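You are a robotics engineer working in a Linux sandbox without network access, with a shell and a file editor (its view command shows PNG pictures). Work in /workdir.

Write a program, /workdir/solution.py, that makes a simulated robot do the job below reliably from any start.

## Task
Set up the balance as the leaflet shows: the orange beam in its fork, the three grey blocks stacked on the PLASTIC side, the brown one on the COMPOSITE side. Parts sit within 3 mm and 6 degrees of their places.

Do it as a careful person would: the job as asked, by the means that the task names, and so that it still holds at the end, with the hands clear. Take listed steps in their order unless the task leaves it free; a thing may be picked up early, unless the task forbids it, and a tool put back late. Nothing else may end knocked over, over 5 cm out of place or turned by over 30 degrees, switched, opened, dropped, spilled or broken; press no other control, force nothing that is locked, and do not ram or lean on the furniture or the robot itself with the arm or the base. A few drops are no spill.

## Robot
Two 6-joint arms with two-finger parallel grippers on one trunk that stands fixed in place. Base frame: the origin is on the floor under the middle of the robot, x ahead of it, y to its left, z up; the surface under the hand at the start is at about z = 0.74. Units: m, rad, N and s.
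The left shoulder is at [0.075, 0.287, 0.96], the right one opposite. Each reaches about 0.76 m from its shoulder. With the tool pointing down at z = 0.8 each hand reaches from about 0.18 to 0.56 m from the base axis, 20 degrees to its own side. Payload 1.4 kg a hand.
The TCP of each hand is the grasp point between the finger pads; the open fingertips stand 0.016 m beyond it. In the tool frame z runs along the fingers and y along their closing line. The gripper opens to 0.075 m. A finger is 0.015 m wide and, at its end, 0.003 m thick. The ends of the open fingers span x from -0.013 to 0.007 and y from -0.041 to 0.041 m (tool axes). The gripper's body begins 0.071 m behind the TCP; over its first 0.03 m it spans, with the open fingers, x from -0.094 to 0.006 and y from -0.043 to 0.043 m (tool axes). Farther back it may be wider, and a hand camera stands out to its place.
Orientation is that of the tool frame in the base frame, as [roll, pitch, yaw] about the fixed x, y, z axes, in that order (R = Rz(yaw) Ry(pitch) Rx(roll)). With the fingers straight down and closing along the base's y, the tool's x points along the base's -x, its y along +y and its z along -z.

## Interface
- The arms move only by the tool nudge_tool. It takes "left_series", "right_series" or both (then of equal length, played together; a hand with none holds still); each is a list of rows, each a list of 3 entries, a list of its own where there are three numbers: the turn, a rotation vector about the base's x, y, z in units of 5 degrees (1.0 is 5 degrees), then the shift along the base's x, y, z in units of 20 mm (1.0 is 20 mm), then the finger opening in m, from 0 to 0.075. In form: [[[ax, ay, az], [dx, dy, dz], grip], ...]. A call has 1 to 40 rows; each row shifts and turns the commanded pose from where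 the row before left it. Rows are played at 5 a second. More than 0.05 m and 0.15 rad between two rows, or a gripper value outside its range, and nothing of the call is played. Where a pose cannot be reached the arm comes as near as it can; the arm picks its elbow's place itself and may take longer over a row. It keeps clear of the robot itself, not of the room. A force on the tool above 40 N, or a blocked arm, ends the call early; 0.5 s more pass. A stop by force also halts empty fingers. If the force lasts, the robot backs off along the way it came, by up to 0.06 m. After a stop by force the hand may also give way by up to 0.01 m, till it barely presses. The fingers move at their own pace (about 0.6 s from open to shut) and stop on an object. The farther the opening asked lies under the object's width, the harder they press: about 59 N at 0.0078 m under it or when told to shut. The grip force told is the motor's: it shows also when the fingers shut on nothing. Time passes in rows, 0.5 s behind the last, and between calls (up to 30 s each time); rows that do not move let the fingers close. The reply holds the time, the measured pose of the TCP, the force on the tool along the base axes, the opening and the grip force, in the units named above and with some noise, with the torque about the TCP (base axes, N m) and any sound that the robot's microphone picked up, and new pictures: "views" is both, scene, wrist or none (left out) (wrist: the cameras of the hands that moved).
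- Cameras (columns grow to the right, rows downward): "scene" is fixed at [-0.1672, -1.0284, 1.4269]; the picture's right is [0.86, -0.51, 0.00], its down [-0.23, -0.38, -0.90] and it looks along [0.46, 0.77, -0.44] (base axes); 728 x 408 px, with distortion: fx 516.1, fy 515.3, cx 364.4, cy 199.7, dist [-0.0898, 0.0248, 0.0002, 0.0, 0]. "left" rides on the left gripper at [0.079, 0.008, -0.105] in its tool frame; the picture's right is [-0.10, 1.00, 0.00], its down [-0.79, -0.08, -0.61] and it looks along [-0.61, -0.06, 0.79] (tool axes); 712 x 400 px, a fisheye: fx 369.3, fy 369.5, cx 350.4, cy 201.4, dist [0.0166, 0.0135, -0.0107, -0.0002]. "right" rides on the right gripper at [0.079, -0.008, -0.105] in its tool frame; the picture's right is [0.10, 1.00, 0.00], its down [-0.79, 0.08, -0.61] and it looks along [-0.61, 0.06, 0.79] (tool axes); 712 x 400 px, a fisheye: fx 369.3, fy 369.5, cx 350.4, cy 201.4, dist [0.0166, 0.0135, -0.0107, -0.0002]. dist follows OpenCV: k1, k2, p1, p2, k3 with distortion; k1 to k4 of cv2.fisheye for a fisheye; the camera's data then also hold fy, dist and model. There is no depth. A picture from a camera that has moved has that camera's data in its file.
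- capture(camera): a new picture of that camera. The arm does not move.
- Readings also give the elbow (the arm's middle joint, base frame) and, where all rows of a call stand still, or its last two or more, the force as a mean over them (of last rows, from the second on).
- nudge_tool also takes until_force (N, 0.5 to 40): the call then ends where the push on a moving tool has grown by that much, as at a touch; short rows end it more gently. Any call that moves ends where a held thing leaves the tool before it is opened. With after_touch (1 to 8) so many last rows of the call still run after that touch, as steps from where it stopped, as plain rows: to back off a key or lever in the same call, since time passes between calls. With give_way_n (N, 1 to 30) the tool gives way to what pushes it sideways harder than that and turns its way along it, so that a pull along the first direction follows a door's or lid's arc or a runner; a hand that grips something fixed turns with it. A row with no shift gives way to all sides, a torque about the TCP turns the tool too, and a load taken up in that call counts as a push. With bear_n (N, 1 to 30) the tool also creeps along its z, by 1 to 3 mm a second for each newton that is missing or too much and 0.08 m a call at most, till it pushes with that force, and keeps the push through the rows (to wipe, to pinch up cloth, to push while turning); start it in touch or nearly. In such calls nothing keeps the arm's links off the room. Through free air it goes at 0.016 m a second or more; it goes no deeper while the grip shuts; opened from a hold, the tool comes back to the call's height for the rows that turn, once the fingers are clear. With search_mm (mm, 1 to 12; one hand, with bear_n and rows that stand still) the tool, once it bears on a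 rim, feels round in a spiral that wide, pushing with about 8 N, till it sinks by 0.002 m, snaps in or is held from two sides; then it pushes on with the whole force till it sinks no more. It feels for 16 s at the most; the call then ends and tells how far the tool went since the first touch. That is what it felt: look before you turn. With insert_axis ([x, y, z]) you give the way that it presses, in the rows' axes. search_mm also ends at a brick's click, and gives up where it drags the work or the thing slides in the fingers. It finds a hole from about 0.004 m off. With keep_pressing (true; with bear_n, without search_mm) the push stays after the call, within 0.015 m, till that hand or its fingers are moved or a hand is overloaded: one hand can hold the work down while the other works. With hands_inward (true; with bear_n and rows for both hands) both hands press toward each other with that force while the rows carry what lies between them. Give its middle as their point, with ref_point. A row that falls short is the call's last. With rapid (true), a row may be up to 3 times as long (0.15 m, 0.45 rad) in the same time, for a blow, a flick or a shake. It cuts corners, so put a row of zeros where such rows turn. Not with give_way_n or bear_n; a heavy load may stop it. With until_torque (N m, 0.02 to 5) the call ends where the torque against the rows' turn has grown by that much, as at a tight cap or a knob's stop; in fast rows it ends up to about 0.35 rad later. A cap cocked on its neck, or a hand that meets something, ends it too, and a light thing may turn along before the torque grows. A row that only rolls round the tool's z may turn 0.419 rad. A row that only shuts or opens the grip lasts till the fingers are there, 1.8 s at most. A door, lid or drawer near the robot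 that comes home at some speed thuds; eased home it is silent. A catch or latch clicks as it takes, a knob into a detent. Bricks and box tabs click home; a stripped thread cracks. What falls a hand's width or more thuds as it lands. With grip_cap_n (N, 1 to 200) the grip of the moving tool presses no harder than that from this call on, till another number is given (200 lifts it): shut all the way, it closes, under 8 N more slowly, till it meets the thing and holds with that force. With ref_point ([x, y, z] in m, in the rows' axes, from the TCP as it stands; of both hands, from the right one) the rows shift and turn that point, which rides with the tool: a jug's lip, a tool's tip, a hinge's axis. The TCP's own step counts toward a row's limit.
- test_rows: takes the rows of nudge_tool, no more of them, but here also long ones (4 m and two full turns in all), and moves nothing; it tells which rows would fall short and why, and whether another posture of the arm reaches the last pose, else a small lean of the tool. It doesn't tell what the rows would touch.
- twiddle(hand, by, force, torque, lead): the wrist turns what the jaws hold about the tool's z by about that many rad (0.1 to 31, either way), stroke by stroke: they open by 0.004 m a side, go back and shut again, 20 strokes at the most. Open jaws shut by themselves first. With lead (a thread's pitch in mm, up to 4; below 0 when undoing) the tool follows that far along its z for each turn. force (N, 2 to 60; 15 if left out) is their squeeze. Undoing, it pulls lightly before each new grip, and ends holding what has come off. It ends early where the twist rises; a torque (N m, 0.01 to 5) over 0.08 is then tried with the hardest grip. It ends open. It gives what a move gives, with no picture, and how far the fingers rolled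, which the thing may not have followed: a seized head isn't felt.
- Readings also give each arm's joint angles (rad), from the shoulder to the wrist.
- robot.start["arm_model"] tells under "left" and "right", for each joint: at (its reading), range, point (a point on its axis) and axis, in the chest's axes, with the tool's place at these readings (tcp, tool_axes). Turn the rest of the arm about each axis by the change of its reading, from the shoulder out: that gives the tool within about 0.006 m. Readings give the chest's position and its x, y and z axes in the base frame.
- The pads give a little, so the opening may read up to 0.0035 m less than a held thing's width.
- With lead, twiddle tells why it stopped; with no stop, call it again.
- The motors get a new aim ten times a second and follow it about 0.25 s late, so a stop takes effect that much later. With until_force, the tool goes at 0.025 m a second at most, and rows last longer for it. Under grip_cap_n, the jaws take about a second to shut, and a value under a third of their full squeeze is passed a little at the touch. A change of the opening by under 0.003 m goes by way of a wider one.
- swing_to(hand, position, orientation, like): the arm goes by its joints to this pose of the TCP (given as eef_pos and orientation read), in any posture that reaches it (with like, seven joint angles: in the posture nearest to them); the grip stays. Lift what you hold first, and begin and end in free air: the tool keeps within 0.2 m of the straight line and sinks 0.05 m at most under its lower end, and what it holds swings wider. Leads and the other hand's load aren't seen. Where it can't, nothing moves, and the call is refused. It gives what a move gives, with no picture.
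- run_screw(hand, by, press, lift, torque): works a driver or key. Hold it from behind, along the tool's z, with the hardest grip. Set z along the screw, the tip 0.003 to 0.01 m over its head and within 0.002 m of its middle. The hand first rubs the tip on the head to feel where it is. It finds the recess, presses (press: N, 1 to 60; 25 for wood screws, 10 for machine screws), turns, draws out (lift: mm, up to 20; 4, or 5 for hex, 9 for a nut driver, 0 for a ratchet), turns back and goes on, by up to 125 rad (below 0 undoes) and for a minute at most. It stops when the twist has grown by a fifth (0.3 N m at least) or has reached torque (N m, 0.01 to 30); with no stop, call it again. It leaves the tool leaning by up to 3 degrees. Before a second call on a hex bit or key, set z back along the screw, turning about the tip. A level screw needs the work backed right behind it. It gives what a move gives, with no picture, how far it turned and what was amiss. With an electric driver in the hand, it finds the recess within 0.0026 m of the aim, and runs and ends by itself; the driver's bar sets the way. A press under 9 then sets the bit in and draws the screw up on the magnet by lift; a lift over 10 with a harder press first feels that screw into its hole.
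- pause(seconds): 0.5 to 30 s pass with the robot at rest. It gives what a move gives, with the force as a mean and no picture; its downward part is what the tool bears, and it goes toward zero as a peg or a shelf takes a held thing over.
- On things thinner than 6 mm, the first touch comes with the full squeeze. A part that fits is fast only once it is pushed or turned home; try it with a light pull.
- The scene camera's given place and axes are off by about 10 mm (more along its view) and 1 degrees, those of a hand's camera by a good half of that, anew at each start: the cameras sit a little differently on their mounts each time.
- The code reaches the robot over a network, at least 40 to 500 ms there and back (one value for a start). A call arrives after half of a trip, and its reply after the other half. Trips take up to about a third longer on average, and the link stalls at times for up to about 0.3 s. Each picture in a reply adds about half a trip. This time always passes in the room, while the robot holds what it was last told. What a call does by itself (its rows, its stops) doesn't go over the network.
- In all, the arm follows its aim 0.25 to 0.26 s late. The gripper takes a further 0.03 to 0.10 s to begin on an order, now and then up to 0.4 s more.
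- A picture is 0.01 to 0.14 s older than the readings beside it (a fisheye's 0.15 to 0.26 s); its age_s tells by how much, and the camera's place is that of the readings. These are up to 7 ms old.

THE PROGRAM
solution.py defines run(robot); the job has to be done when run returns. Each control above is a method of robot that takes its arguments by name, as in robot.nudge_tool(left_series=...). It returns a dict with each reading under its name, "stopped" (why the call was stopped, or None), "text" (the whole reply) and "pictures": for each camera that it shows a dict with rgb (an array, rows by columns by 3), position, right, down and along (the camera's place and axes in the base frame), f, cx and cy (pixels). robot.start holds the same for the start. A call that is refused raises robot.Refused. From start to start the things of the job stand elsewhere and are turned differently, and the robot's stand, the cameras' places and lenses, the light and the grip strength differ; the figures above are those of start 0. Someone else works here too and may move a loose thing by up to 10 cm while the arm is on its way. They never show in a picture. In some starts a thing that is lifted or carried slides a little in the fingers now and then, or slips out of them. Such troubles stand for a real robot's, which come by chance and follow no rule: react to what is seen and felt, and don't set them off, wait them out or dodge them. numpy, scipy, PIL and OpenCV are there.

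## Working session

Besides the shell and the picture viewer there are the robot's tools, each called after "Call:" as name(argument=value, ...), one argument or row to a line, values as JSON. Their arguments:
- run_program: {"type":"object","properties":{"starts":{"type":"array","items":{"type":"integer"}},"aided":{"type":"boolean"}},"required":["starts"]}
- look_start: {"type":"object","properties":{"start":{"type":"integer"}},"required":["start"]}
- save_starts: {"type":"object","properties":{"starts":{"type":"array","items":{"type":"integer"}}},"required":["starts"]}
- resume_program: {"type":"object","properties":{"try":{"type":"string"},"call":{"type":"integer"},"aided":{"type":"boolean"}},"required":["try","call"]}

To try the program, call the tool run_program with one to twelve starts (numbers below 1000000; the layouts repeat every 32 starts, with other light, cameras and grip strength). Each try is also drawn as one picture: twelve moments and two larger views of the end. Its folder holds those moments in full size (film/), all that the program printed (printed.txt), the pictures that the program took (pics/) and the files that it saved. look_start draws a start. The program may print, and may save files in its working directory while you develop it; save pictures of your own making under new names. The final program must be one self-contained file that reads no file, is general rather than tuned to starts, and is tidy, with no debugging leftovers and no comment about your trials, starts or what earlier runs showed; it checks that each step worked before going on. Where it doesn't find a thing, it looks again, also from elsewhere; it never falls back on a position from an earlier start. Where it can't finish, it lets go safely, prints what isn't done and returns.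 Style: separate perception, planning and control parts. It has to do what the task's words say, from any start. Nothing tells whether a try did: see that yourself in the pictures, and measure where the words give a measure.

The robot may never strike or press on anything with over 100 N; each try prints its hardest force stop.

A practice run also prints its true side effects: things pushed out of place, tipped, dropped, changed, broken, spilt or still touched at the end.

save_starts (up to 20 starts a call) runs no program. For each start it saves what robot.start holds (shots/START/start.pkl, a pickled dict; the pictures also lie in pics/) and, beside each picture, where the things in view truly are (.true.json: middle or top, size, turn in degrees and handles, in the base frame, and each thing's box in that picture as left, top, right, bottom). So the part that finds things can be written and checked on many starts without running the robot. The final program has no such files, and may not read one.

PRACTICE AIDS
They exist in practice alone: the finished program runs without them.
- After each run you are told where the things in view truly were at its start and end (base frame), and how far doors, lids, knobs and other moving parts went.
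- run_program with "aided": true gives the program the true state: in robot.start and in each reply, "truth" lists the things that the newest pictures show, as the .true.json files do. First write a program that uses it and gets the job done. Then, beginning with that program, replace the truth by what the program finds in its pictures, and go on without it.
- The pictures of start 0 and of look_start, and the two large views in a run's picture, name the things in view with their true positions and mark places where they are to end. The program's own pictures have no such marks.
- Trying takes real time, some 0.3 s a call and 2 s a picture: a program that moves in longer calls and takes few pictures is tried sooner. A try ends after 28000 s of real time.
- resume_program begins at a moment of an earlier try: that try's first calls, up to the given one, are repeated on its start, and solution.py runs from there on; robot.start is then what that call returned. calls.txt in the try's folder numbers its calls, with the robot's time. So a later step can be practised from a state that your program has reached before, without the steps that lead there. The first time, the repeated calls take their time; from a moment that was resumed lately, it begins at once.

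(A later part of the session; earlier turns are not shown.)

```bash
cd /workdir && ls src bak && wc -l src/* && cat src/i*
```

```text
bak:
final_1.py
final_2.py
final_3.py
src_0
src_1
src_10
src_11
src_12
src_13
src_14
src_15
src_16
src_17
src_18
src_19
src_2
src_3
src_4
src_5
src_6
src_7
src_8
src_9

src:
a_geometry.py
b_shapes.py
c_camera.py
d_search.py
e_arm.py
f_scene.py
g_plan.py
h_hand.py
i_job.py
   221 src/a_geometry.py
    67 src/b_shapes.py
   189 src/c_camera.py
   163 src/d_search.py
   123 src/e_arm.py
   300 src/f_scene.py
   378 src/g_plan.py
   176 src/h_hand.py
   377 src/i_job.py
  1994 total


# ======================================================================================================================
# Control: the job
# ======================================================================================================================

ROUGHLY = twist(3, 2.5)


class Job:
    MOST_TURNS, MOST_MISHAPS, MOST_SWEEPS = 100, 10, 3

    def __init__(self, robot):
        self.robot = robot
        self.hands = [Hand(robot, "left"), Hand(robot, "right")]
        self.scene = Scene()
        self.planner = Planner(self.scene, self.hands)
        self.placed = []  # the things that were seen in their places, in the order of the steps
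        self.tries = collections.Counter()  # how often a thing has been left on the balance for each step
        self.pick = None   # how the thing that is being fetched or carried is taken
        self.mishaps = 0   # the setbacks since a thing was last taken or let go
        self.sweeps = 0    # the searches in vain since then

    # Moving and looking

    def travel(self, hand, goal, opening=None, hover=None):
        """Brings the hand to the goal, or with `hover` to a pose at least so far over it; the other hand makes way."""
        for other in self.hands:
            if other is not hand:
                self.park(other)
        self.go(hand, goal, opening, hover)

    def go(self, hand, goal, opening=None, hover=None):
        route = self.planner.route(hand, goal, max(opening or 0.0, hand.width), hover or 0.0)
        if route is None:
            raise Setback(f"there is no free way for the {hand.side} hand")
        route = route if hover is None else route[:2]
        if opening is not None:
            hand.follow(route[:1], 0.022)
            hand.grip, route = opening, route[1:]
        hand.follow(route, 0.014 if self.scene.load_of(hand) else 0.022)

    def park(self, hand):
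        if distance(hand.tool.pose, hand.aloft()) > 0.05:
            self.go(hand, hand.aloft())

    def look(self, hand, *things):
        """Takes a picture, or two, that must show these things."""
        for _ in range(2):
            seen = self.scene.observe(hand)
            unseen = [thing for thing in things if thing not in seen]
            if not unseen:
                return
            if unseen[0].lost:
                raise Setback(f"the {unseen[0].name} is no longer where it was")
        raise Setback(f"the {hand.side} camera does not show the {unseen[0].name} where it should be")

    def align(self, hand, body, goal, tolerance, watched, tries=3):
        """Moves and looks till the picture shows the body at the goal, which is a function; says whether it does."""
        for leeway in 1 + 0.1 * np.arange(tries):
            hand.settle(body, goal(), 0.8 * tolerance, 3)
            self.look(hand, *watched)
            if within(body, goal(), leeway * tolerance):
                return True
        return False

    def view(self, hand, point, swing, away=0.16, doubted=None):
        """Looks at the point from a vantage; returns what is seen, or None if the hand cannot get to one."""
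        tool = self.planner.vantage(hand, point, swing, away)
        if tool is None or self.planner.route(hand, tool, hand.width) is None:
            return None
        self.travel(hand, tool, 3 * MM)
        return self.scene.observe(hand, surveying=True, doubted=doubted)

    # Finding the things and checking the work

    def begin(self):
        """Has both hands look over the table from high up, till each has seen the stand and the leaflet is found."""
        for hand in self.hands:
            hand.follow([arc(hand, hand.tool.pose, hand.aloft(), False)], 0.022)
            hand.find_mount()
        for x in (0.31, 0.36, 0.27):
            for hand in [hand for hand in self.hands if not (hand.calibration.begun and self.scene.one("leaflet"))]:
                hand.grip = 3 * MM
                for y in (0.39, 0.25, 0.1):
                    hand.move(hand.tool, [hand.aloft(x, y)], 0.022)
                    self.scene.observe(hand, surveying=True)
                hand.move(hand.tool, [hand.aloft()], 0.022)

    def search(self):
        """Looks for the missing things all over the table, from another side each time."""
        swing = (0, 30, -30)[self.sweeps]
        self.sweeps += 1
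        for point in self.planner.search_points():
            hands = sorted(self.hands, key=lambda hand: np.linalg.norm(point - hand.shoulder))
            any(self.view(hand, point, swing, away=0.2) is not None for hand in hands)
            if not self.scene.missing() or self.strays():
                self.sweeps = 0
                return

    def inspect(self, thing):
        """Takes a closer look at a thing on the balance; it is lost if no view shows it."""
        point = apply(thing.pose, CENTRES[thing.shape])[0]
        hands = sorted(self.hands, key=lambda hand: distance(hand.tool.pose, thing.pose))
        views = (self.view(hand, point, swing, doubted=thing) for swing in (0, 30, -30) for hand in hands)
        if not any(thing in seen for seen in itertools.islice((seen for seen in views if seen is not None), 3)):
            self.scene.lose(thing)

    def review(self, doubted=()):
        """Notes which steps are done. What is doubted, or seems to be wanting, gets a closer look first."""
        placed = []
        for step in STEPS:
            things = [thing for thing in self.on_balance() if thing.name == step.name and thing not in placed]
            if not things:
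                break
            thing = min(things, key=lambda thing: distance(thing.local, step.place))
            allowance = self.allowance(thing, step)

            def will_do():
                return not thing.lost and sits(thing, step) and is_neat(thing, step, placed, allowance)

            if (thing in doubted or not will_do()) and not self.scene.covered(thing):
                self.inspect(thing)
            if not will_do():
                break
            placed.append(thing)
        self.placed = placed

    def allowance(self, thing, step):
        """Less neatness is asked of a thing once the work has gone on from it, and after every second try."""
        built_on = thing in self.placed and len(self.on_balance()) > 1
        grade = built_on + max(0, self.tries[step.words] - 1) // 2
        return np.inf if grade > 1 or self.scene.covered(thing) else 0.75 * grade

    def on_balance(self):
        return [thing for thing in self.scene.present if self.scene.one("stand") in thing.lineage[1:]]

    def strays(self):
        """The things that lie askew, and the blocks on the balance that are not in their places; uppermost first."""
        things = [thing for thing in self.scene.present if is_askew(thing)]
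        things += [thing for thing in self.on_balance() if thing.shape is BLOCK and thing not in self.placed]
        return sorted(things, key=lambda thing: (
            thing.shape is BEAM, thing.name == "brown" and not is_askew(thing), -thing.pose[2, 3]))

    def spares(self, step):
        """The things that could be used for the step, the nearest first."""
        goal = self.scene.one(step.bearer).pose @ step.place
        return sorted(set(self.scene.named(step.name)) - set(self.placed), key=lambda thing: distance(thing.pose, goal))

    # Taking

    def fetch(self, step):
        """Takes a thing for the step, or first one that has strayed."""
        strays = self.strays()
        choices = [(strays, step)] if len(strays) == 1 and strays[0].name == step.name else []
        choices += [([stray], None) for stray in strays]
        if not any(self.planner.is_in_the_way(stray, step) for stray in strays):
            choices.append((self.spares(step), step))
        self.pick = next(filter(None, (self.planner.choose_pick(*choice) for choice in choices)), None)
        if self.pick is None:
            thing = (strays or self.spares(step))[0]
            self.inspect(thing)
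            raise Setback(f"no hand can take the {thing.name}")
        hand, thing, grasp, turned = self.pick
        planned_at = thing.pose

        def tool(backed):
            if not within(thing, planned_at, twist(12, 8)):
                raise Setback(f"the {thing.name} has been moved")
            return thing.pose @ turned @ shifted(grasp.tool, backed * grasp.back)

        self.travel(hand, tool(1), grasp.opening, hover=0.05)
        self.scene.observe(hand)
        if thing.lost:
            raise Setback(f"the {thing.name} is no longer where it was")
        self.align(hand, hand.tool, lambda: tool(1), ROUGHLY, [thing])
        self.align(hand, hand.tool, lambda: tool(0), twist(2, 2), [thing])
        self.take(hand, thing, grasp, turned)

    def take(self, hand, thing, grasp, turned):
        hand.shut()
        if not -4.5 * MM < hand.width - held_width(thing, grasp.tool) < 2 * MM:
            hand.let_go(grasp.opening)
            raise Setback(f"the fingers did not close on the {thing.name}")
        miss = twist_between(thing.pose @ turned @ grasp.tool, hand.tool.pose)
        thing.parent, thing.local = hand.tool, inverse(stepped(grasp.tool, miss * (1, 0, 1, 0, 1, 0)))
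        hand.bear(thing)
        self.mishaps = self.sweeps = 0
        hand.settle(hand.tool, raised(hand.tool.pose, LIFT[thing.shape]), twist(5, 3), 3)
        self.look(hand, thing)

    # Setting down

    def deliver(self, hand, step):
        """Brings the thing in the hand to the step's place if it can, or else to the table."""
        thing = self.scene.load_of(hand)
        grasp, place = self.pick.grasp._replace(tool=inverse(thing.local)), None
        if thing.name != step.name or any(self.planner.is_in_the_way(stray, step) for stray in self.strays()):
            step = None
        elif self.mishaps < 3:
            place = self.planner.final_place(hand, thing, grasp, step, Planner.WAY_ROOM)
        bearer = self.scene.one(step.bearer) if place is not None else None
        if bearer is None:
            places = (self.planner.waiting_place(hand, thing, grasp, onward) for onward in (step, None))
            place = next((place for place in places if place is not None), None)
            self.planner.note_failure(self.pick)
        if place is None:
            raise Setback(f"there is no place for the {thing.name}")

        def bring(height, tolerance, tries):
            return self.align(hand, thing, lambda: (bearer.pose if bearer else np.eye(4)) @ raised(place, height * MM),
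                              tolerance, [thing, bearer] if bearer else [thing], tries)

        above = raised(bearer.pose @ place if bearer else place, LIFT[thing.shape])
        if not within(thing, above, twist((8, 8, 14), 6)):
            self.travel(hand, above @ grasp.tool, hover=0.015)
            self.look(hand, thing)
        bring(LIFT[thing.shape] / MM, ROUGHLY, 3)
        if bearer is None:
            there = bring(2, twist((5, 5, 2), (1.5, 1.5, 3)), 4)
        elif thing.shape is BEAM:
            there = (bring(27, twist((2.5, 1.6, 4.5), 1.5), 4)
                     and hand.lower(thing, bearer.pose @ raised(place, 9 * MM))
                     and bring(9, twist((1.6, 1.4, 2.5), 1.2), 4)
                     and bring(1.5, twist((1.1, 0.6, 1.3), (1, 1.5, 0.5)), 7))
        elif goes_in_tray(step):
            there = self.put_in_tray(hand, thing, bearer, place)
        else:
            there = self.put_on_stack(hand, thing, bearer, place, step is STEPS[-1])
        if not there:
            raise Setback(f"the {thing.name} would not go to its place")
        if bearer:
            self.tries[step.words] += 1
        self.release(hand, thing, bearer, grasp)

    def put_in_tray(self, hand, block, beam, place):
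        """Dips the block's far, outer corner into the tray, slides it home and levels it. The tray sinks with it."""
        over_rim = tipped(place, 2.3, TRAY_RIM - TRAY_FLOOR + 4)
        closely, nearly = twist((1.3, 1.3, 2), (1.2, 1.2, 0.8)), twist((1.2, 1.2, 1.6), 1.5)
        if not self.align(hand, block, lambda: beam.pose @ over_rim, closely, [block, beam], 5):
            return False
        dipped, home = beam.pose @ tipped(place, 2.3, 1.5), tipped(place, 0.2, 0.8)
        hand.move(block, [dipped], 3 * MM)
        hand.settle(block, dipped, twist((2, 2, 1.5), 2), 1)
        hand.move(block, [beam.pose @ home, swung(beam, FULL_TILT) @ home], 3 * MM)
        self.look(hand, block, beam)
        if not within(block, swung(beam, FULL_TILT) @ home, nearly):
            self.align(hand, block, lambda: swung(beam, FULL_TILT) @ home, nearly, [block, beam], 2)
        goal = middle = swung(beam, FULL_TILT, centring=1) @ raised(place, 0.5 * MM)
        for _ in range(6):
            hand.move(block, [goal], 3 * MM)
            self.look(hand, block, beam)
            jammed = abs(twist_between(seat(), beam.local)[3]) > 2.2 * DEG
            if jammed or not within(block, beam.pose @ place, twist((2.5, 2.5, 3.2), 2.3)):
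                return False
            askew = yaw_of(beam.local)
            if abs(askew) < 0.4 * DEG and within(block, middle, twist((1.3, 1.3, 2.5), 2)):
                break
            against_wall = beam.local[1, 3] - np.sign(askew * place[0, 3]) * TRAY_PLAY * MM  # to push the beam straight
            goal = middle if abs(askew) < 0.4 * DEG else shifted(middle, against_wall * beam.parent.pose[:3, 1])
        return True

    def put_on_stack(self, hand, block, beam, place, last):
        """Brings the block just over the one under it. The last one sinks with the stack till the beam is level."""
        place = shifted(place, 0.4 * (self.placed[-1].local - place)[:3, 3] * (1, 1, 0))

        def over(height):
            return lambda: swung(beam, centring=0.5) @ raised(place, height * MM)

        def level():  # the beam follows the block, so it is the beam's tilt that tells how far to go
            height = (inverse(beam.pose) @ block.pose - place)[2, 3]
            return swung(beam, 0, centring=0.5) @ raised(place, np.clip(height, -2 * MM, 2 * MM))

        stages = [(over(7), twist((1.5, 1.5, 2), 1.5)), (over(0.8), twist(0.9, 1.2))]
        if last:
            stages.append((level, twist((0.9, 0.9, 0.8), 1.2)))
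        return all(self.align(hand, block, goal, tolerance, [block, beam], 6) for goal, tolerance in stages)

    def release(self, hand, thing, bearer, grasp):
        way_out = thing.pose[:3, :3] @ grasp.back
        self.scene.set_down(thing, bearer)
        self.pick, self.mishaps = None, 0
        hand.let_go(grasp.opening)
        hand.settle(hand.tool, shifted(hand.tool.pose, way_out), twist(6, 3), 2)
        self.scene.observe(hand)
        self.review(doubted=self.on_balance() if bearer else [])

    def put_down(self, hand):
        """Lets go of what the hand holds without the camera's help: over free table if it can, and as low as can be."""
        thing = self.scene.load_of(hand)
        grasp = self.pick.grasp._replace(tool=inverse(thing.local))
        with contextlib.suppress(Setback):
            place = self.planner.waiting_place(hand, thing, grasp, None)
            if place is not None:
                self.travel(hand, raised(place @ grasp.tool, LIFT[thing.shape]))
        with contextlib.suppress(Setback):
            hand.settle(hand.tool, self.planner.lowest(hand), twist(3, 3), 2)
        hand.let_go(grasp.opening)
        self.scene.lose(thing)
        self.pick = None
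        hand.settle(hand.tool, self.planner.way_out(hand), twist(6, 3), 2)

    # The whole

    def advance(self):
        """Does the next thing that there is to do; says whether there was any."""
        step = STEPS[len(self.placed)]
        wanted = set(self.scene.missing()) - {"leaflet"}
        if self.pick and self.scene.load_of(self.pick.hand):
            if self.mishaps < 6:
                self.deliver(self.pick.hand, step)
            else:
                self.put_down(self.pick.hand)
        elif self.strays() or (self.spares(step) and (self.sweeps or not wanted)):
            self.fetch(step)
        elif self.sweeps < self.MOST_SWEEPS:
            self.search()
        else:
            print(f"The {step.name} is not to be found.")
            return False
        return True

    def recover(self):
        """Finds out what the hands still hold, takes them away from the work, and looks at how things stand."""
        seen = []
        for hand in self.hands:
            load = self.scene.load_of(hand)
            if load:
                hand.wait()
                if hand.width < held_width(load, inverse(load.local)) - 5 * MM:
                    self.scene.lose(load)
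                    hand.drive.weight = 0.0
            if hand.tool.pose[2, 3] < Planner.HIGH - 0.04:
                hand.settle(hand.tool, self.planner.way_out(hand), twist(6, 3), 2)
                seen += self.scene.observe(hand)
        if not any(map(self.scene.load_of, self.hands)):
            self.review(doubted=[thing for thing in self.on_balance()[-1:] if thing not in seen])

    def work(self):
        shaken = False
        for _ in range(self.MOST_TURNS):
            try:
                if shaken:
                    shaken = False
                    self.recover()
                if len(self.placed) == len(STEPS) or self.mishaps > self.MOST_MISHAPS or not self.advance():
                    return
            except Exception as setback:
                print(f"Setback: {setback}.")
                shaken, self.mishaps = True, self.mishaps + 1
                if self.pick:
                    self.planner.note_failure(self.pick)

    def wind_up(self):
        """Puts down what is still held and takes the hands away."""
        for hand, attempt in itertools.product(self.hands, range(3)):
            with contextlib.suppress(Setback):
                if self.scene.load_of(hand):
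                    self.put_down(hand)
                elif attempt and hand.tool.pose[2, 3] < Planner.HIGH:
                    hand.settle(hand.tool, self.planner.way_out(hand), twist(6, 3), 2)
                self.park(hand)


def run(robot):
    job = Job(robot)
    try:
        job.begin()
    except Setback as setback:
        print(f"Setback: {setback}.")
    if job.scene.one("stand"):
        job.work()
        job.wind_up()
    else:
        print("The balance's stand is not to be found.")
    for step in STEPS[len(job.placed):]:
        print(f"Not done: {step.words}.")
```

```bash
cd /workdir && cat src/g* && cat build.sh dev/ed.py dev/S.sh dev/L.sh
```

```text
# ======================================================================================================================
# Planning: the steps of the job, and when each is done
# ======================================================================================================================

Step = collections.namedtuple("Step", "name bearer place words")
STEPS = [Step("beam", "stand", seat(), "the beam in its fork"),
         Step("brown", "beam", tray_place(1), "the brown block on the COMPOSITE tray")]
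STEPS += [Step("grey", "beam", tray_place(-1, k), f"grey block {k + 1} on the PLASTIC tray") for k in range(3)]
HALF_TURN = np.diag([-1.0, -1.0, 1.0, 1.0])


def goes_in_tray(step):
    return step.bearer == "beam" and is_lowest(step.place)


def misfit(thing, step):
    """The twist from the step's place to the thing, whichever way round it lies."""
    twists = [twist_between(step.place, thing.local @ half) for half in (np.eye(4), HALF_TURN)]
    return min(twists, key=lambda error: abs(error[5]))


def sits(thing, step):
    """Whether the thing is as near to the step's place as the job asks; within a tray the walls see to that."""
    error, limit = misfit(thing, step), 3.5 if goes_in_tray(step) else 2.9
    return np.linalg.norm(error[:3]) < limit * MM and np.linalg.norm(error[3:]) < 5.5 * DEG


def is_neat(thing, step, earlier, allowance):
    """Whether it is so with room to spare, also as seen from the stand and from the last of the earlier things.

    The allowance (mm and degrees) is how much of that room may be used up.
    """
    error = misfit(thing, step)
    if thing.shape is BEAM:
        return abs(error[1]) < (0.85 + allowance) * MM and abs(error[5]) < (0.7 + allowance) * DEG
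    tilt = 0 if step is STEPS[-1] else twist_between(seat(), thing.parent.local)[4] / DEG  # it must end level
    offset = max(np.linalg.norm(error[:3]), distance(thing.parent.local @ thing.local, seat(tilt) @ step.place))
    if goes_in_tray(step):
        return offset < (2.2 + allowance) * MM
    return max(offset, distance(thing.local, raised(earlier[-1].local, BLOCK_SIZE[2] * MM))) < (2.1 + allowance) * MM


def swung(beam, tilt=None, centring=0.0):
    """The seated beam's pose with another tilt (degrees), and drawn by a share toward the middle of its fork."""
    error = twist_between(seat(), beam.local)
    error[[0, 1, 5]] *= 1 - centring
    error[4] = error[4] if tilt is None else tilt * DEG
    return beam.parent.pose @ stepped(seat(), error)


def tipped(place, inset, height):
    """A block's pose over its place in a tray, with its far, outer corner lowest, so far in and so high (mm)."""
    outward = np.sign(place[0, 1] * place[0, 3])
    corner = pose(BLOCK_SIZE * (0.5, 0.5 * outward, -0.5) * MM)
    tipping = twist((-inset, -inset * outward, height), (-FULL_TILT * outward, 4.5, 0))
    return stepped(place @ corner, tipping) @ inverse(corner)


# ======================================================================================================================
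# Planning: grasps, places to set things down, and ways between them
# ======================================================================================================================

# tool: the tool's pose in the thing's frame; back: the way out in that frame; opening: of the fingers on the way in;
# stance: in which the thing is let go on the table.
Grasp = collections.namedtuple("Grasp", "tool back opening stance", defaults=[UPRIGHT])
Pick = collections.namedtuple("Pick", "hand thing grasp turned")  # turned: the thing's frame for the grasp, in its own


def grasp_from_above(x, z, lean, opening):
    """Closes along the thing's y, with the fingertips at this x and z (mm)."""
    leaning = tool_pose((0, 0, 0), 0, lean * DEG)
    tool = shifted(leaning, np.array([x, 0, z]) * MM - leaning[:3, :3] @ FINGERTIP)
    return Grasp(tool, np.array([-15, 0, 42]) * MM, opening * MM)


def grasp_from_beside(x, y, slant, stance=UPRIGHT):
    """Closes along the thing's z, with the grasp point at this x and y (mm) and the camera toward its middle."""
    level = np.array([(-np.sign(x), 0, 0), (0, 0, np.sign(x)), (0, 1, 0)], float).T
    tool = pose(np.array([x, y, 0]) * MM, turn((0, 0, slant * DEG)) @ level)
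    return Grasp(tool, -55 * MM * tool[:3, 2], 50 * MM, stance)


def grasp_on_tray(end, lean):
    """Closes on the long walls of one of the beam's trays."""
    tool, back, opening, _ = grasp_from_above(-33, -69.5, lean, 70)
    across = flat_pose(end * TRAY_ARM * MM, 0, 0, np.pi / 2)
    return Grasp(across @ tool, across[:3, :3] @ back, opening)


# In the order of preference. Only a block that is held near one end, by leaning fingers, gets past the beam's leg.
# A block that stands on its narrow side is taken across its thickness and let go so tilted that it falls flat.
GRASPS = {
    BLOCK: [grasp_from_above(x, -1.5, lean, opening) for opening in (70, 57)
            for x, lean in ((-28, 35), (-28, 41), (-8, 5), (-5, 20), (-28, 15), (0, 35))]
    + [grasp_from_beside(x, -19, slant, (-45, 0)) for slant in (0, 25, -25) for x in (-5, 5)],
    BEAM: [grasp_from_above(-58, -9, lean, 44) for lean in (15, 30, 0)] + [grasp_on_tray(end, 35) for end in (-1, 1)]
    + [grasp_from_beside(x, -4, slant) for slant in (0, 15, -15) for x in (-40, 40)]
    + [grasp_from_above(x, -9, lean, 44) for x, lean in ((-70, 35), (-35, 30), (35, 20))]
    + [grasp_from_beside(x, -12, 0) for x in (-40, 40)],
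}
SYMMETRIES = {BEAM: [np.eye(4), HALF_TURN],
              BLOCK: [np.eye(4), HALF_TURN, np.diag([1, -1, -1, 1]), np.diag([-1, 1, -1, 1])]}
WIDTHS = {BLOCK: BLOCK_SIZE, BEAM: (53, 10, 22)}    # between the fingers, as they close along x, y or z
SKEWS = {BLOCK: (0, 14, -14, 26, -26), BEAM: (0,)}  # degrees; a block turns into line as the fingers close
LIFT = {BLOCK: 0.025, BEAM: 0.035}                  # how far a thing goes straight up from its place


def line(start, end, step=0.01):
    count = int(max(distance(start, end) / step, np.linalg.norm(turn_vector(inverse(start) @ end)) / (4 * step))) + 2
    return np.array([blend(start, end, share) for share in np.linspace(0, 1, count)])


def arc(hand, start, end, level, step=0.012):
    """Poses from start to end: round the shoulder with the load kept level, or else straight by the joints."""
    centre = hand.shoulder * (1, 1, 0)

    def polar(tool):
        x, y, z = tool[:3, 3] - centre
        bearing, heading = np.arctan2(y, x), np.arctan2(-tool[1, 0], -tool[0, 0])
        tilt = turn_vector(inverse(tool_pose((0, 0, 0), heading)) @ tool)
        return np.r_[np.hypot(x, y), bearing, z, wrapped(heading - bearing), tilt]

    def cartesian(radius, bearing, z, heading, *tilt):
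        position = centre + (radius * np.cos(bearing), radius * np.sin(bearing), z)
        return stepped(tool_pose(position, bearing + heading), (0, 0, 0, *tilt))

    joints = hand.arm.solve([start, end])
    count = int(max(distance(start, end), np.abs(joints[1] - joints[0]).max() / 4) / step) + 2
    if level:
        return np.array([cartesian(*row) for row in np.linspace(polar(start), polar(end), count)])
    return hand.arm.chain(np.linspace(*joints, count))[0]


def ways(rises, retreats, manners):
    """The kinds of route, the shortest first: how high, how far drawn back at each end, whither, and how across."""
    kinds = itertools.product(rises, retreats, (False, True), manners)
    return sorted(kinds, key=lambda way: way[0] + 0.7 * np.abs(way[1]).max() + 0.08 * (way[3] == "by joints"))


RISES, RETREATS = [0.015, 0.03, 0.05, 0.08, 0.12, 0.17, 0.22], [(0, 0), (0.04, 0.04), (0.1, 0.1), (0.18, 0.18)]
WAYS = ways([0] + RISES, RETREATS, ("round", "by joints"))
WAYS_LOADED = ways(RISES, RETREATS + [(0, 0.04), (0, 0.07), (0, 0.1), (0.04, 0), (0.1, 0), (-0.03, 0), (-0.06, 0)],
                   ("round", "straight", "by joints"))


class Planner:
    EASY_ROOM, WORK_ROOMS, WAY_ROOM = 0.25, (0.1, 0.03), 0.02  # rad that the joints keep in hand
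    WORK_GAP, WAY_GAP = 2 * MM, 20 * MM                        # what the hand and its load keep clear by
    BOUNCE = 0.7                                               # how far a thing may go astray, for each m it falls
    HIGH = 0.96                                                # above this only the walls stand round the table
    PARKING = np.array([[0.2, 0.47, 0]])                       # the room is free so far to the left
    TRUNK_TOP, TRUNK_FRONT, ARM_FRONT = 0.85, 0.085, 0.05      # the robot's own bulk, ahead of its shoulders

    def __init__(self, scene, hands):
        self.scene, self.hands = scene, hands
        self.failures = collections.Counter()
        self.work_room = self.WORK_ROOMS[0]

    def note_failure(self, pick):
        self.failures[pick.hand, pick.thing, id(pick.grasp)] += 1

    def gap(self, shape, poses, skip=None, table=True):
        """The least gap between the shape at these poses and the room, leaving out one thing and what that bears."""
        points = apply(poses, shape.corners).reshape(-1, 3)
        left, _, right, far = self.scene.ground.insets(points, self.PARKING).T
        shoulders, heights = [hand.shoulder for hand in self.hands], points[:, 2]
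        ahead = (points - shoulders[0]) @ unit(np.cross(shoulders[0] - shoulders[1], (0, 0, 1)))
        gaps = [left, far, np.maximum(right, heights - self.HIGH), heights - TABLE if table else left,
                np.maximum(ahead - self.TRUNK_FRONT, heights - self.TRUNK_TOP), ahead - self.ARM_FRONT]
        return min(np.min(gaps), *(thing.shape.clearance(shape, inverse(thing.pose) @ poses)
                                   for thing in self.scene.present if skip not in thing.lineage))

    def hand_gap(self, hand, tools, opening, skip=None):
        """The least gap of the hand at these poses; it also keeps out of the other hand's parking place."""
        fingers = hand_shape(round(opening / MM))
        apart = (hand.sign * apply(tools, np.vstack([fingers.corners, WRIST.corners]))[..., 1]).min() + 0.26
        return min(apart, self.gap(fingers, tools, skip), self.gap(WRIST, tools, skip))

    @staticmethod
    def _work_tools(thing, grasp, places):
        """For each place, the tool's poses: at the grasp, backed out of it, and with the thing lifted."""
        tools = np.stack([places @ grasp.tool, places @ shifted(grasp.tool, grasp.back), places @ grasp.tool], -3)
        tools[..., 2, 2, 3] += LIFT[thing.shape]
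        return tools

    def _room(self, hand, thing, grasp, places):
        tools = self._work_tools(thing, grasp, np.asarray(places))
        return hand.calibration.room(tools.reshape(-1, 4, 4)).reshape(-1, 3).min(1)

    def _is_clear(self, hand, thing, grasp, place):
        at, back, lifted = self._work_tools(thing, grasp, place)
        return self.hand_gap(hand, np.vstack([line(at, back), line(at, lifted)]), grasp.opening, thing) > self.WORK_GAP

    def can_work(self, hand, thing, grasp, place):
        """Whether the hand can take the thing from this place, or leave it there."""
        return self._room(hand, thing, grasp, [place])[0] > self.work_room and self._is_clear(hand, thing, grasp, place)

    def _final_room(self, hand, thing, grasp, step):
        """The joints' room at the step's place, and that place in its bearer's frame, the better way round."""
        bearer = self.scene.one(step.bearer)

        def room(place):
            ways_in = []
            if goes_in_tray(step):
                ways_in = [bearer.pose @ tipped(place, 2, 11), swung(bearer, FULL_TILT) @ tipped(place, 0, 0)]
            return min([self._room(hand, thing, grasp, [bearer.pose @ place])[0]]
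                       + [hand.calibration.room([way_in @ grasp.tool])[0] for way_in in ways_in])

        options = [(room(place), place) for place in (step.place, step.place @ HALF_TURN)]
        return max(options, key=lambda option: option[0])

    def final_place(self, hand, thing, grasp, step, least_room=None):
        """The step's place in its bearer's frame, if the hand can leave the thing there with this grasp; else None."""
        room, place = self._final_room(hand, thing, grasp, step)
        above = raised(self.scene.one(step.bearer).pose @ place, 3 * MM)
        return place if room > (least_room or self.work_room) and self._is_clear(hand, thing, grasp, above) else None

    def _ease(self, hand, thing, grasp, step):
        """Ranks the ways to do the step: those that have failed twice come last, after those that stretch the arm."""
        room = self._final_room(hand, thing, grasp, step)[0] if step else 0
        return -(self.failures[hand, thing, id(grasp)] // 2), min(room, self.EASY_ROOM)

    def is_in_the_way(self, thing, step):
        """Whether the thing lies on the balance or against it, or where the step's thing is to go."""
        bearer = self.scene.one(step.bearer)
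        goal = Body(SHAPES[step.name], step.place, bearer)
        bodies = [bearer, goal] if step.bearer == "beam" else [goal]
        return any(body.shape.clearance(thing.shape, inverse(body.pose) @ thing.pose) < 10 * MM for body in bodies)

    def _spots(self, thing, stance):
        """Poses of the thing all over the table."""
        ground = self.scene.ground
        grid = np.stack(np.meshgrid(*(np.arange(*span, 0.02) for span in ground.bounds.T), [0]), -1).reshape(-1, 3)
        turns = [thing.shape.on_table(0, 0, yaw, stance) for yaw in np.arange(0, 360, 10) * DEG]
        spots = np.tile(turns, (len(grid), 1, 1, 1))
        spots[..., :2, 3] = apply(ground.frame, grid)[:, None, :2]
        spots = spots.reshape(-1, 4, 4)
        corners = np.array(list(itertools.product(*zip(thing.shape.low, thing.shape.high))))
        return spots[ground.insets(apply(spots, corners)).min((1, 2)) > 0.02]

    def waiting_place(self, hand, thing, grasp, step):
        """A place on the table where this grasp can leave the thing, and from where some hand can then do the step."""
        spots = self._spots(thing, grasp.stance)
        rooms = self._room(hand, thing, grasp, spots)
        spots, rooms = spots[rooms > self.work_room], rooms[rooms > self.work_room]
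        detours = np.linalg.norm(spots[:, :2, 3] - thing.pose[:2, 3], axis=1)
        if step is None or grasp.stance != UPRIGHT or not len(spots):
            options = [(min(room, 0.3) - detour, spot, None) for room, detour, spot in zip(rooms, detours, spots)]
        else:
            options, finals = [], [(other, thing, last) for other in self.hands for last in GRASPS[thing.shape]
                                   if self.final_place(other, thing, last, step) is not None]
            finals.sort(key=lambda final: self._ease(*final, step), reverse=True)
            for (rank, final), turned in itertools.product(enumerate(finals[:4]), (np.eye(4), HALF_TURN)):
                both = np.minimum(rooms, self._room(*final, spots @ turned))
                options += [(min(both[k], 0.3) - 0.5 * detours[k] - 0.03 * rank, spots[k], (*final, spots[k] @ turned))
                            for k in np.flatnonzero(both > self.work_room + 0.05)]
        for _, spot, onward in sorted(options, key=lambda option: -option[0])[:4000]:
            if (self.gap(thing.shape, spot[None], thing, table=False) > 0.018
                    and self.can_work(hand, thing, grasp, spot) and (onward is None or self.can_work(*onward))):
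                return spot
        return None

    def picks(self, thing):
        """The ways to take the thing from where it is, best first. Only as a last resort may it swing into another."""
        for skew, grasp in itertools.product(SKEWS[thing.shape] if thing.parent is None else [0], GRASPS[thing.shape]):
            pivot = pose(grasp.tool[:3, 3])
            picks = [Pick(hand, thing, grasp, symmetry @ pivot @ flat_pose(0, 0, 0, skew * DEG) @ inverse(pivot))
                     for hand in self.hands if hand.calibration.begun for symmetry in SYMMETRIES[thing.shape]]
            picks.sort(key=lambda pick: -self._room(*pick[:3], [thing.pose @ pick.turned])[0])
            yield from (pick for pick in picks if self.can_work(*pick[:3], thing.pose @ pick.turned)
                        and (skew == 0 or self.work_room == self.WORK_ROOMS[-1]
                             or self.gap(thing.shape, (thing.pose @ pick.turned)[None], thing, table=False) > 5 * MM))

    def choose_pick(self, things, step):
        """A way to take one of the things straight to the step's place (if there is a step), or else to the table."""
        for self.work_room in self.WORK_ROOMS:
            picks = [pick for thing in things for pick in self.picks(thing)]
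            options = [(self._ease(*pick[:3], None), self.waiting_place, pick) for pick in picks]
            options += [(self._ease(*pick[:3], step), self.final_place, pick) for pick in picks if step]
            for _, place_for, pick in sorted(options, key=lambda option: option[0], reverse=True):
                if place_for(*pick[:3], step) is not None:
                    return pick
        return None

    def vantage(self, hand, point, swing, away):
        """A free pose from which the camera shows the point as steeply as can be, swung so many degrees round it."""
        x, y, _ = point - hand.shoulder
        tools = [stepped(tool_pose(point, np.arctan2(y, x) + swing * DEG, lean * DEG), (0.03, 0, -away - more, 0, 0, 0))
                 for more in (0, 0.05, -0.04) for lean in (0, 8, 16, 24, 32, 40)]
        return next((tool for tool, room in zip(tools, hand.calibration.room(tools))
                     if room > self.WORK_ROOMS[0]
                     and self.hand_gap(hand, tool[None], FULL_OPENING) > self.WAY_GAP), None)

    def search_points(self):
        """Where to look for what is missing: where things were lost, then all over the table from there outward."""
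        (left, near), (right, far) = self.scene.ground.bounds
        grid = itertools.product(np.linspace(left + 0.1, right - 0.1, 6), np.linspace(near, far, 5)[[1, 3]], [0])
        lost = [np.r_[thing.pose[:2, 3], TABLE] for thing in self.scene.things if thing.lost]
        points = apply(self.scene.ground.frame, np.array(list(grid)))
        return lost + sorted(points, key=lambda point: min((np.linalg.norm(point - at) for at in lost), default=0))

    def lowest(self, hand):
        """The tool's pose straight below where it is, at which its load is about to touch."""
        load = self.scene.load_of(hand)
        for drop in np.arange(0, 0.4, 2 * MM):
            tool = raised(hand.tool.pose, -drop)
            hand_gap = self.hand_gap(hand, tool[None], hand.width, load)
            if min(hand_gap, self.gap(load.shape, (tool @ load.local)[None], load)) < 3 * MM:
                break
        return tool

    def _way_gap(self, hand, tools, opening):
        load = self.scene.load_of(hand)
        gap = self.hand_gap(hand, tools, opening, load)
        if load is None:
            return gap
        carried = tools @ load.local
        return min(gap, self.gap(load.shape, carried, load), self.scene.ground.insets(carried[:, :3, 3]).min())

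    def way_out(self, hand):
        """The end of a short, straight way from where the hand is: upward, unless another way is freer."""
        start = hand.tool.pose
        up, back = np.array([0, 0, 1.0]), -start[:3, 2]
        ends = [shifted(start, 0.045 * unit(way)) for way in (up, up + back, back)]
        return max(ends, key=lambda end: min(self._way_gap(hand, line(start, end)[1:], hand.width), 2 * MM,
                                             hand.calibration.room([end])[0]))

    def _gate(self, hand, end, opening, height, retreat, inward):
        """The straight way from an end of a route to a free pose, at least so high and so far drawn back; else None."""
        way = hand.shoulder - end[:3, 3] if inward else end[:3, 0] * abs(end[2, 2]) - end[:3, 2]
        lifted = raised(end, max(0.0, height - end[2, 3]))
        gates = [shifted(lifted, unit(way * (1, 1, 0)) * (retreat + np.copysign(more, retreat)))
                 for more in (0, 0.02, 0.04, 0.06, 0.08, 0.11, 0.15)]
        least_gap = min(self.WAY_GAP, self._way_gap(hand, end[None], opening) - 1 * MM)
        least_room = min(0.06, hand.calibration.room([end])[0] - 0.01)
        return next((line(end, gate) for gate, room in zip(gates, hand.calibration.room(gates))
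                     if room > least_room and self._way_gap(hand, gate[None], opening) > self.WAY_GAP
                     and self._way_gap(hand, line(end, gate), opening) > least_gap), None)

    def _exposure(self, hand, tools):
        """How far over the table's edge the load might bounce, were it to fall at the worst of these poses."""
        load = self.scene.load_of(hand)
        if load is None:
            return 0.0
        carried = tools @ load.local
        falls = apply(carried, load.shape.corners)[..., 2].min(1) - TABLE
        return max(0.0, (self.BOUNCE * falls - self.scene.ground.insets(carried[:, :3, 3]).min(1)).max())

    def route(self, hand, goal, opening, hover=0.0):
        """Three stretches of poses (out, across, in) on a low, free way to the goal, `hover` over it; else None."""
        ends = np.array([hand.tool.pose, goal])
        gate = functools.cache(lambda k, *where: self._gate(hand, ends[k], opening, *where))
        room = min(self.WAY_ROOM, hand.calibration.room(ends).min() - 0.01)
        best, to_beat, unavoidable = None, np.inf, self._exposure(hand, ends)
        for rise, retreats, inward, manner in WAYS_LOADED if self.scene.load_of(hand) else WAYS:
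            height = ends[:, 2, 3].min() + rise
            first = gate(0, max(height, ends[0, 2, 3]), retreats[0], inward)
            if first is None or self._exposure(hand, first) > to_beat:
                continue
            last = gate(1, max(height, ends[1, 2, 3] + hover), retreats[1], inward)
            if last is None:
                continue
            gates = first[-1], last[-1]
            across = line(*gates) if manner == "straight" else arc(hand, *gates, level=manner == "round")
            whole = np.vstack([first, across, last])
            if (self._exposure(hand, whole) <= to_beat and hand.calibration.room(whole).min() > room
                    and self._way_gap(hand, across, opening) > self.WAY_GAP):
                best, to_beat = (first, across, last[::-1]), self._exposure(hand, whole) - 8 * MM
                if to_beat < unavoidable:
                    break
        return best


def held_width(thing, tool):
    """How thick the thing is between the fingers of a tool at this pose in its frame."""
    return WIDTHS[thing.shape][np.abs(tool[:3, 1]).argmax()] * MM
#!/bin/bash
cd /workdir; cat src/*.py > solution.py
if [ "$1" != final ]; then cat dev/hook.py >> solution.py; fi
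for f in "${@:2}"; do cat $f >> solution.py; done
python -m py_compile solution.py && wc -l solution.py
def sub(f,a,b,n=1):
    import glob
    f=glob.glob(f'/workdir/src/{f}_*.py')[0] if len(f)==1 else f
    s=open(f).read(); assert s.count(a)>=1,(f,a); open(f,'w').write(s.replace(a,b,n))

def cut(f,a,b,new=''):
    import glob
    f=glob.glob(f'/workdir/src/{f}_*.py')[0];s=open(f).read();i=s.index(a);j=s.index(b,i) if b else len(s);old=s[i:j];open(f,'w').write(s[:i]+new+s[j:]);return old
#!/bin/bash
# S.sh 'glob' : setbacks, redos and end state of each try
for d in /workdir/runs/$1; do echo "== $(basename $d) $(grep -c ' look ' $d/log.txt) looks: $(grep -E "PRINT|inspect|choose_pick|release|Error" $d/log.txt | sed -E 's/^ *([0-9]+) +[0-9.]+ /\1 /; s/ +/ /g; s/choose_pick (.)[a-z]* (..)[a-z]* at.*grasp ([0-9]+).*/\1\3\2/; s/release [a-z]* [a-z]* (stand|beam) */+/; s/release.*/_/; s/inspect (..).*/?\1/; s/PRINT Setback: the/!/; s/arm was stopped .*left the tool.*/SLIP/; s/ where it should be//' | awk '{ if ($2 ~ /^[+_]/) printf "%s", $2; else printf " %s", $0 }' | sed -E 's/([0-9]+) ([lr?])/\1\2/g' | cut -c1-600)"; done
#!/bin/bash
# L.sh RUN lo hi [grep-v pattern]
awk -v lo=$2 -v hi=$3 '$1 ~ /^[0-9]+$/ && $1+0>=lo && $1+0<=hi' /workdir/runs/$1/log.txt | grep -Ev "${4:-ZZZ}" | sed -E 's/^ *([0-9]+) +[0-9.]+ /\1 /; s/ +/ /g; s/\[ /[/g; s/ [0-9.]+s( |$)/ /; s/ aim-read.*//' | cut -c1-230
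```

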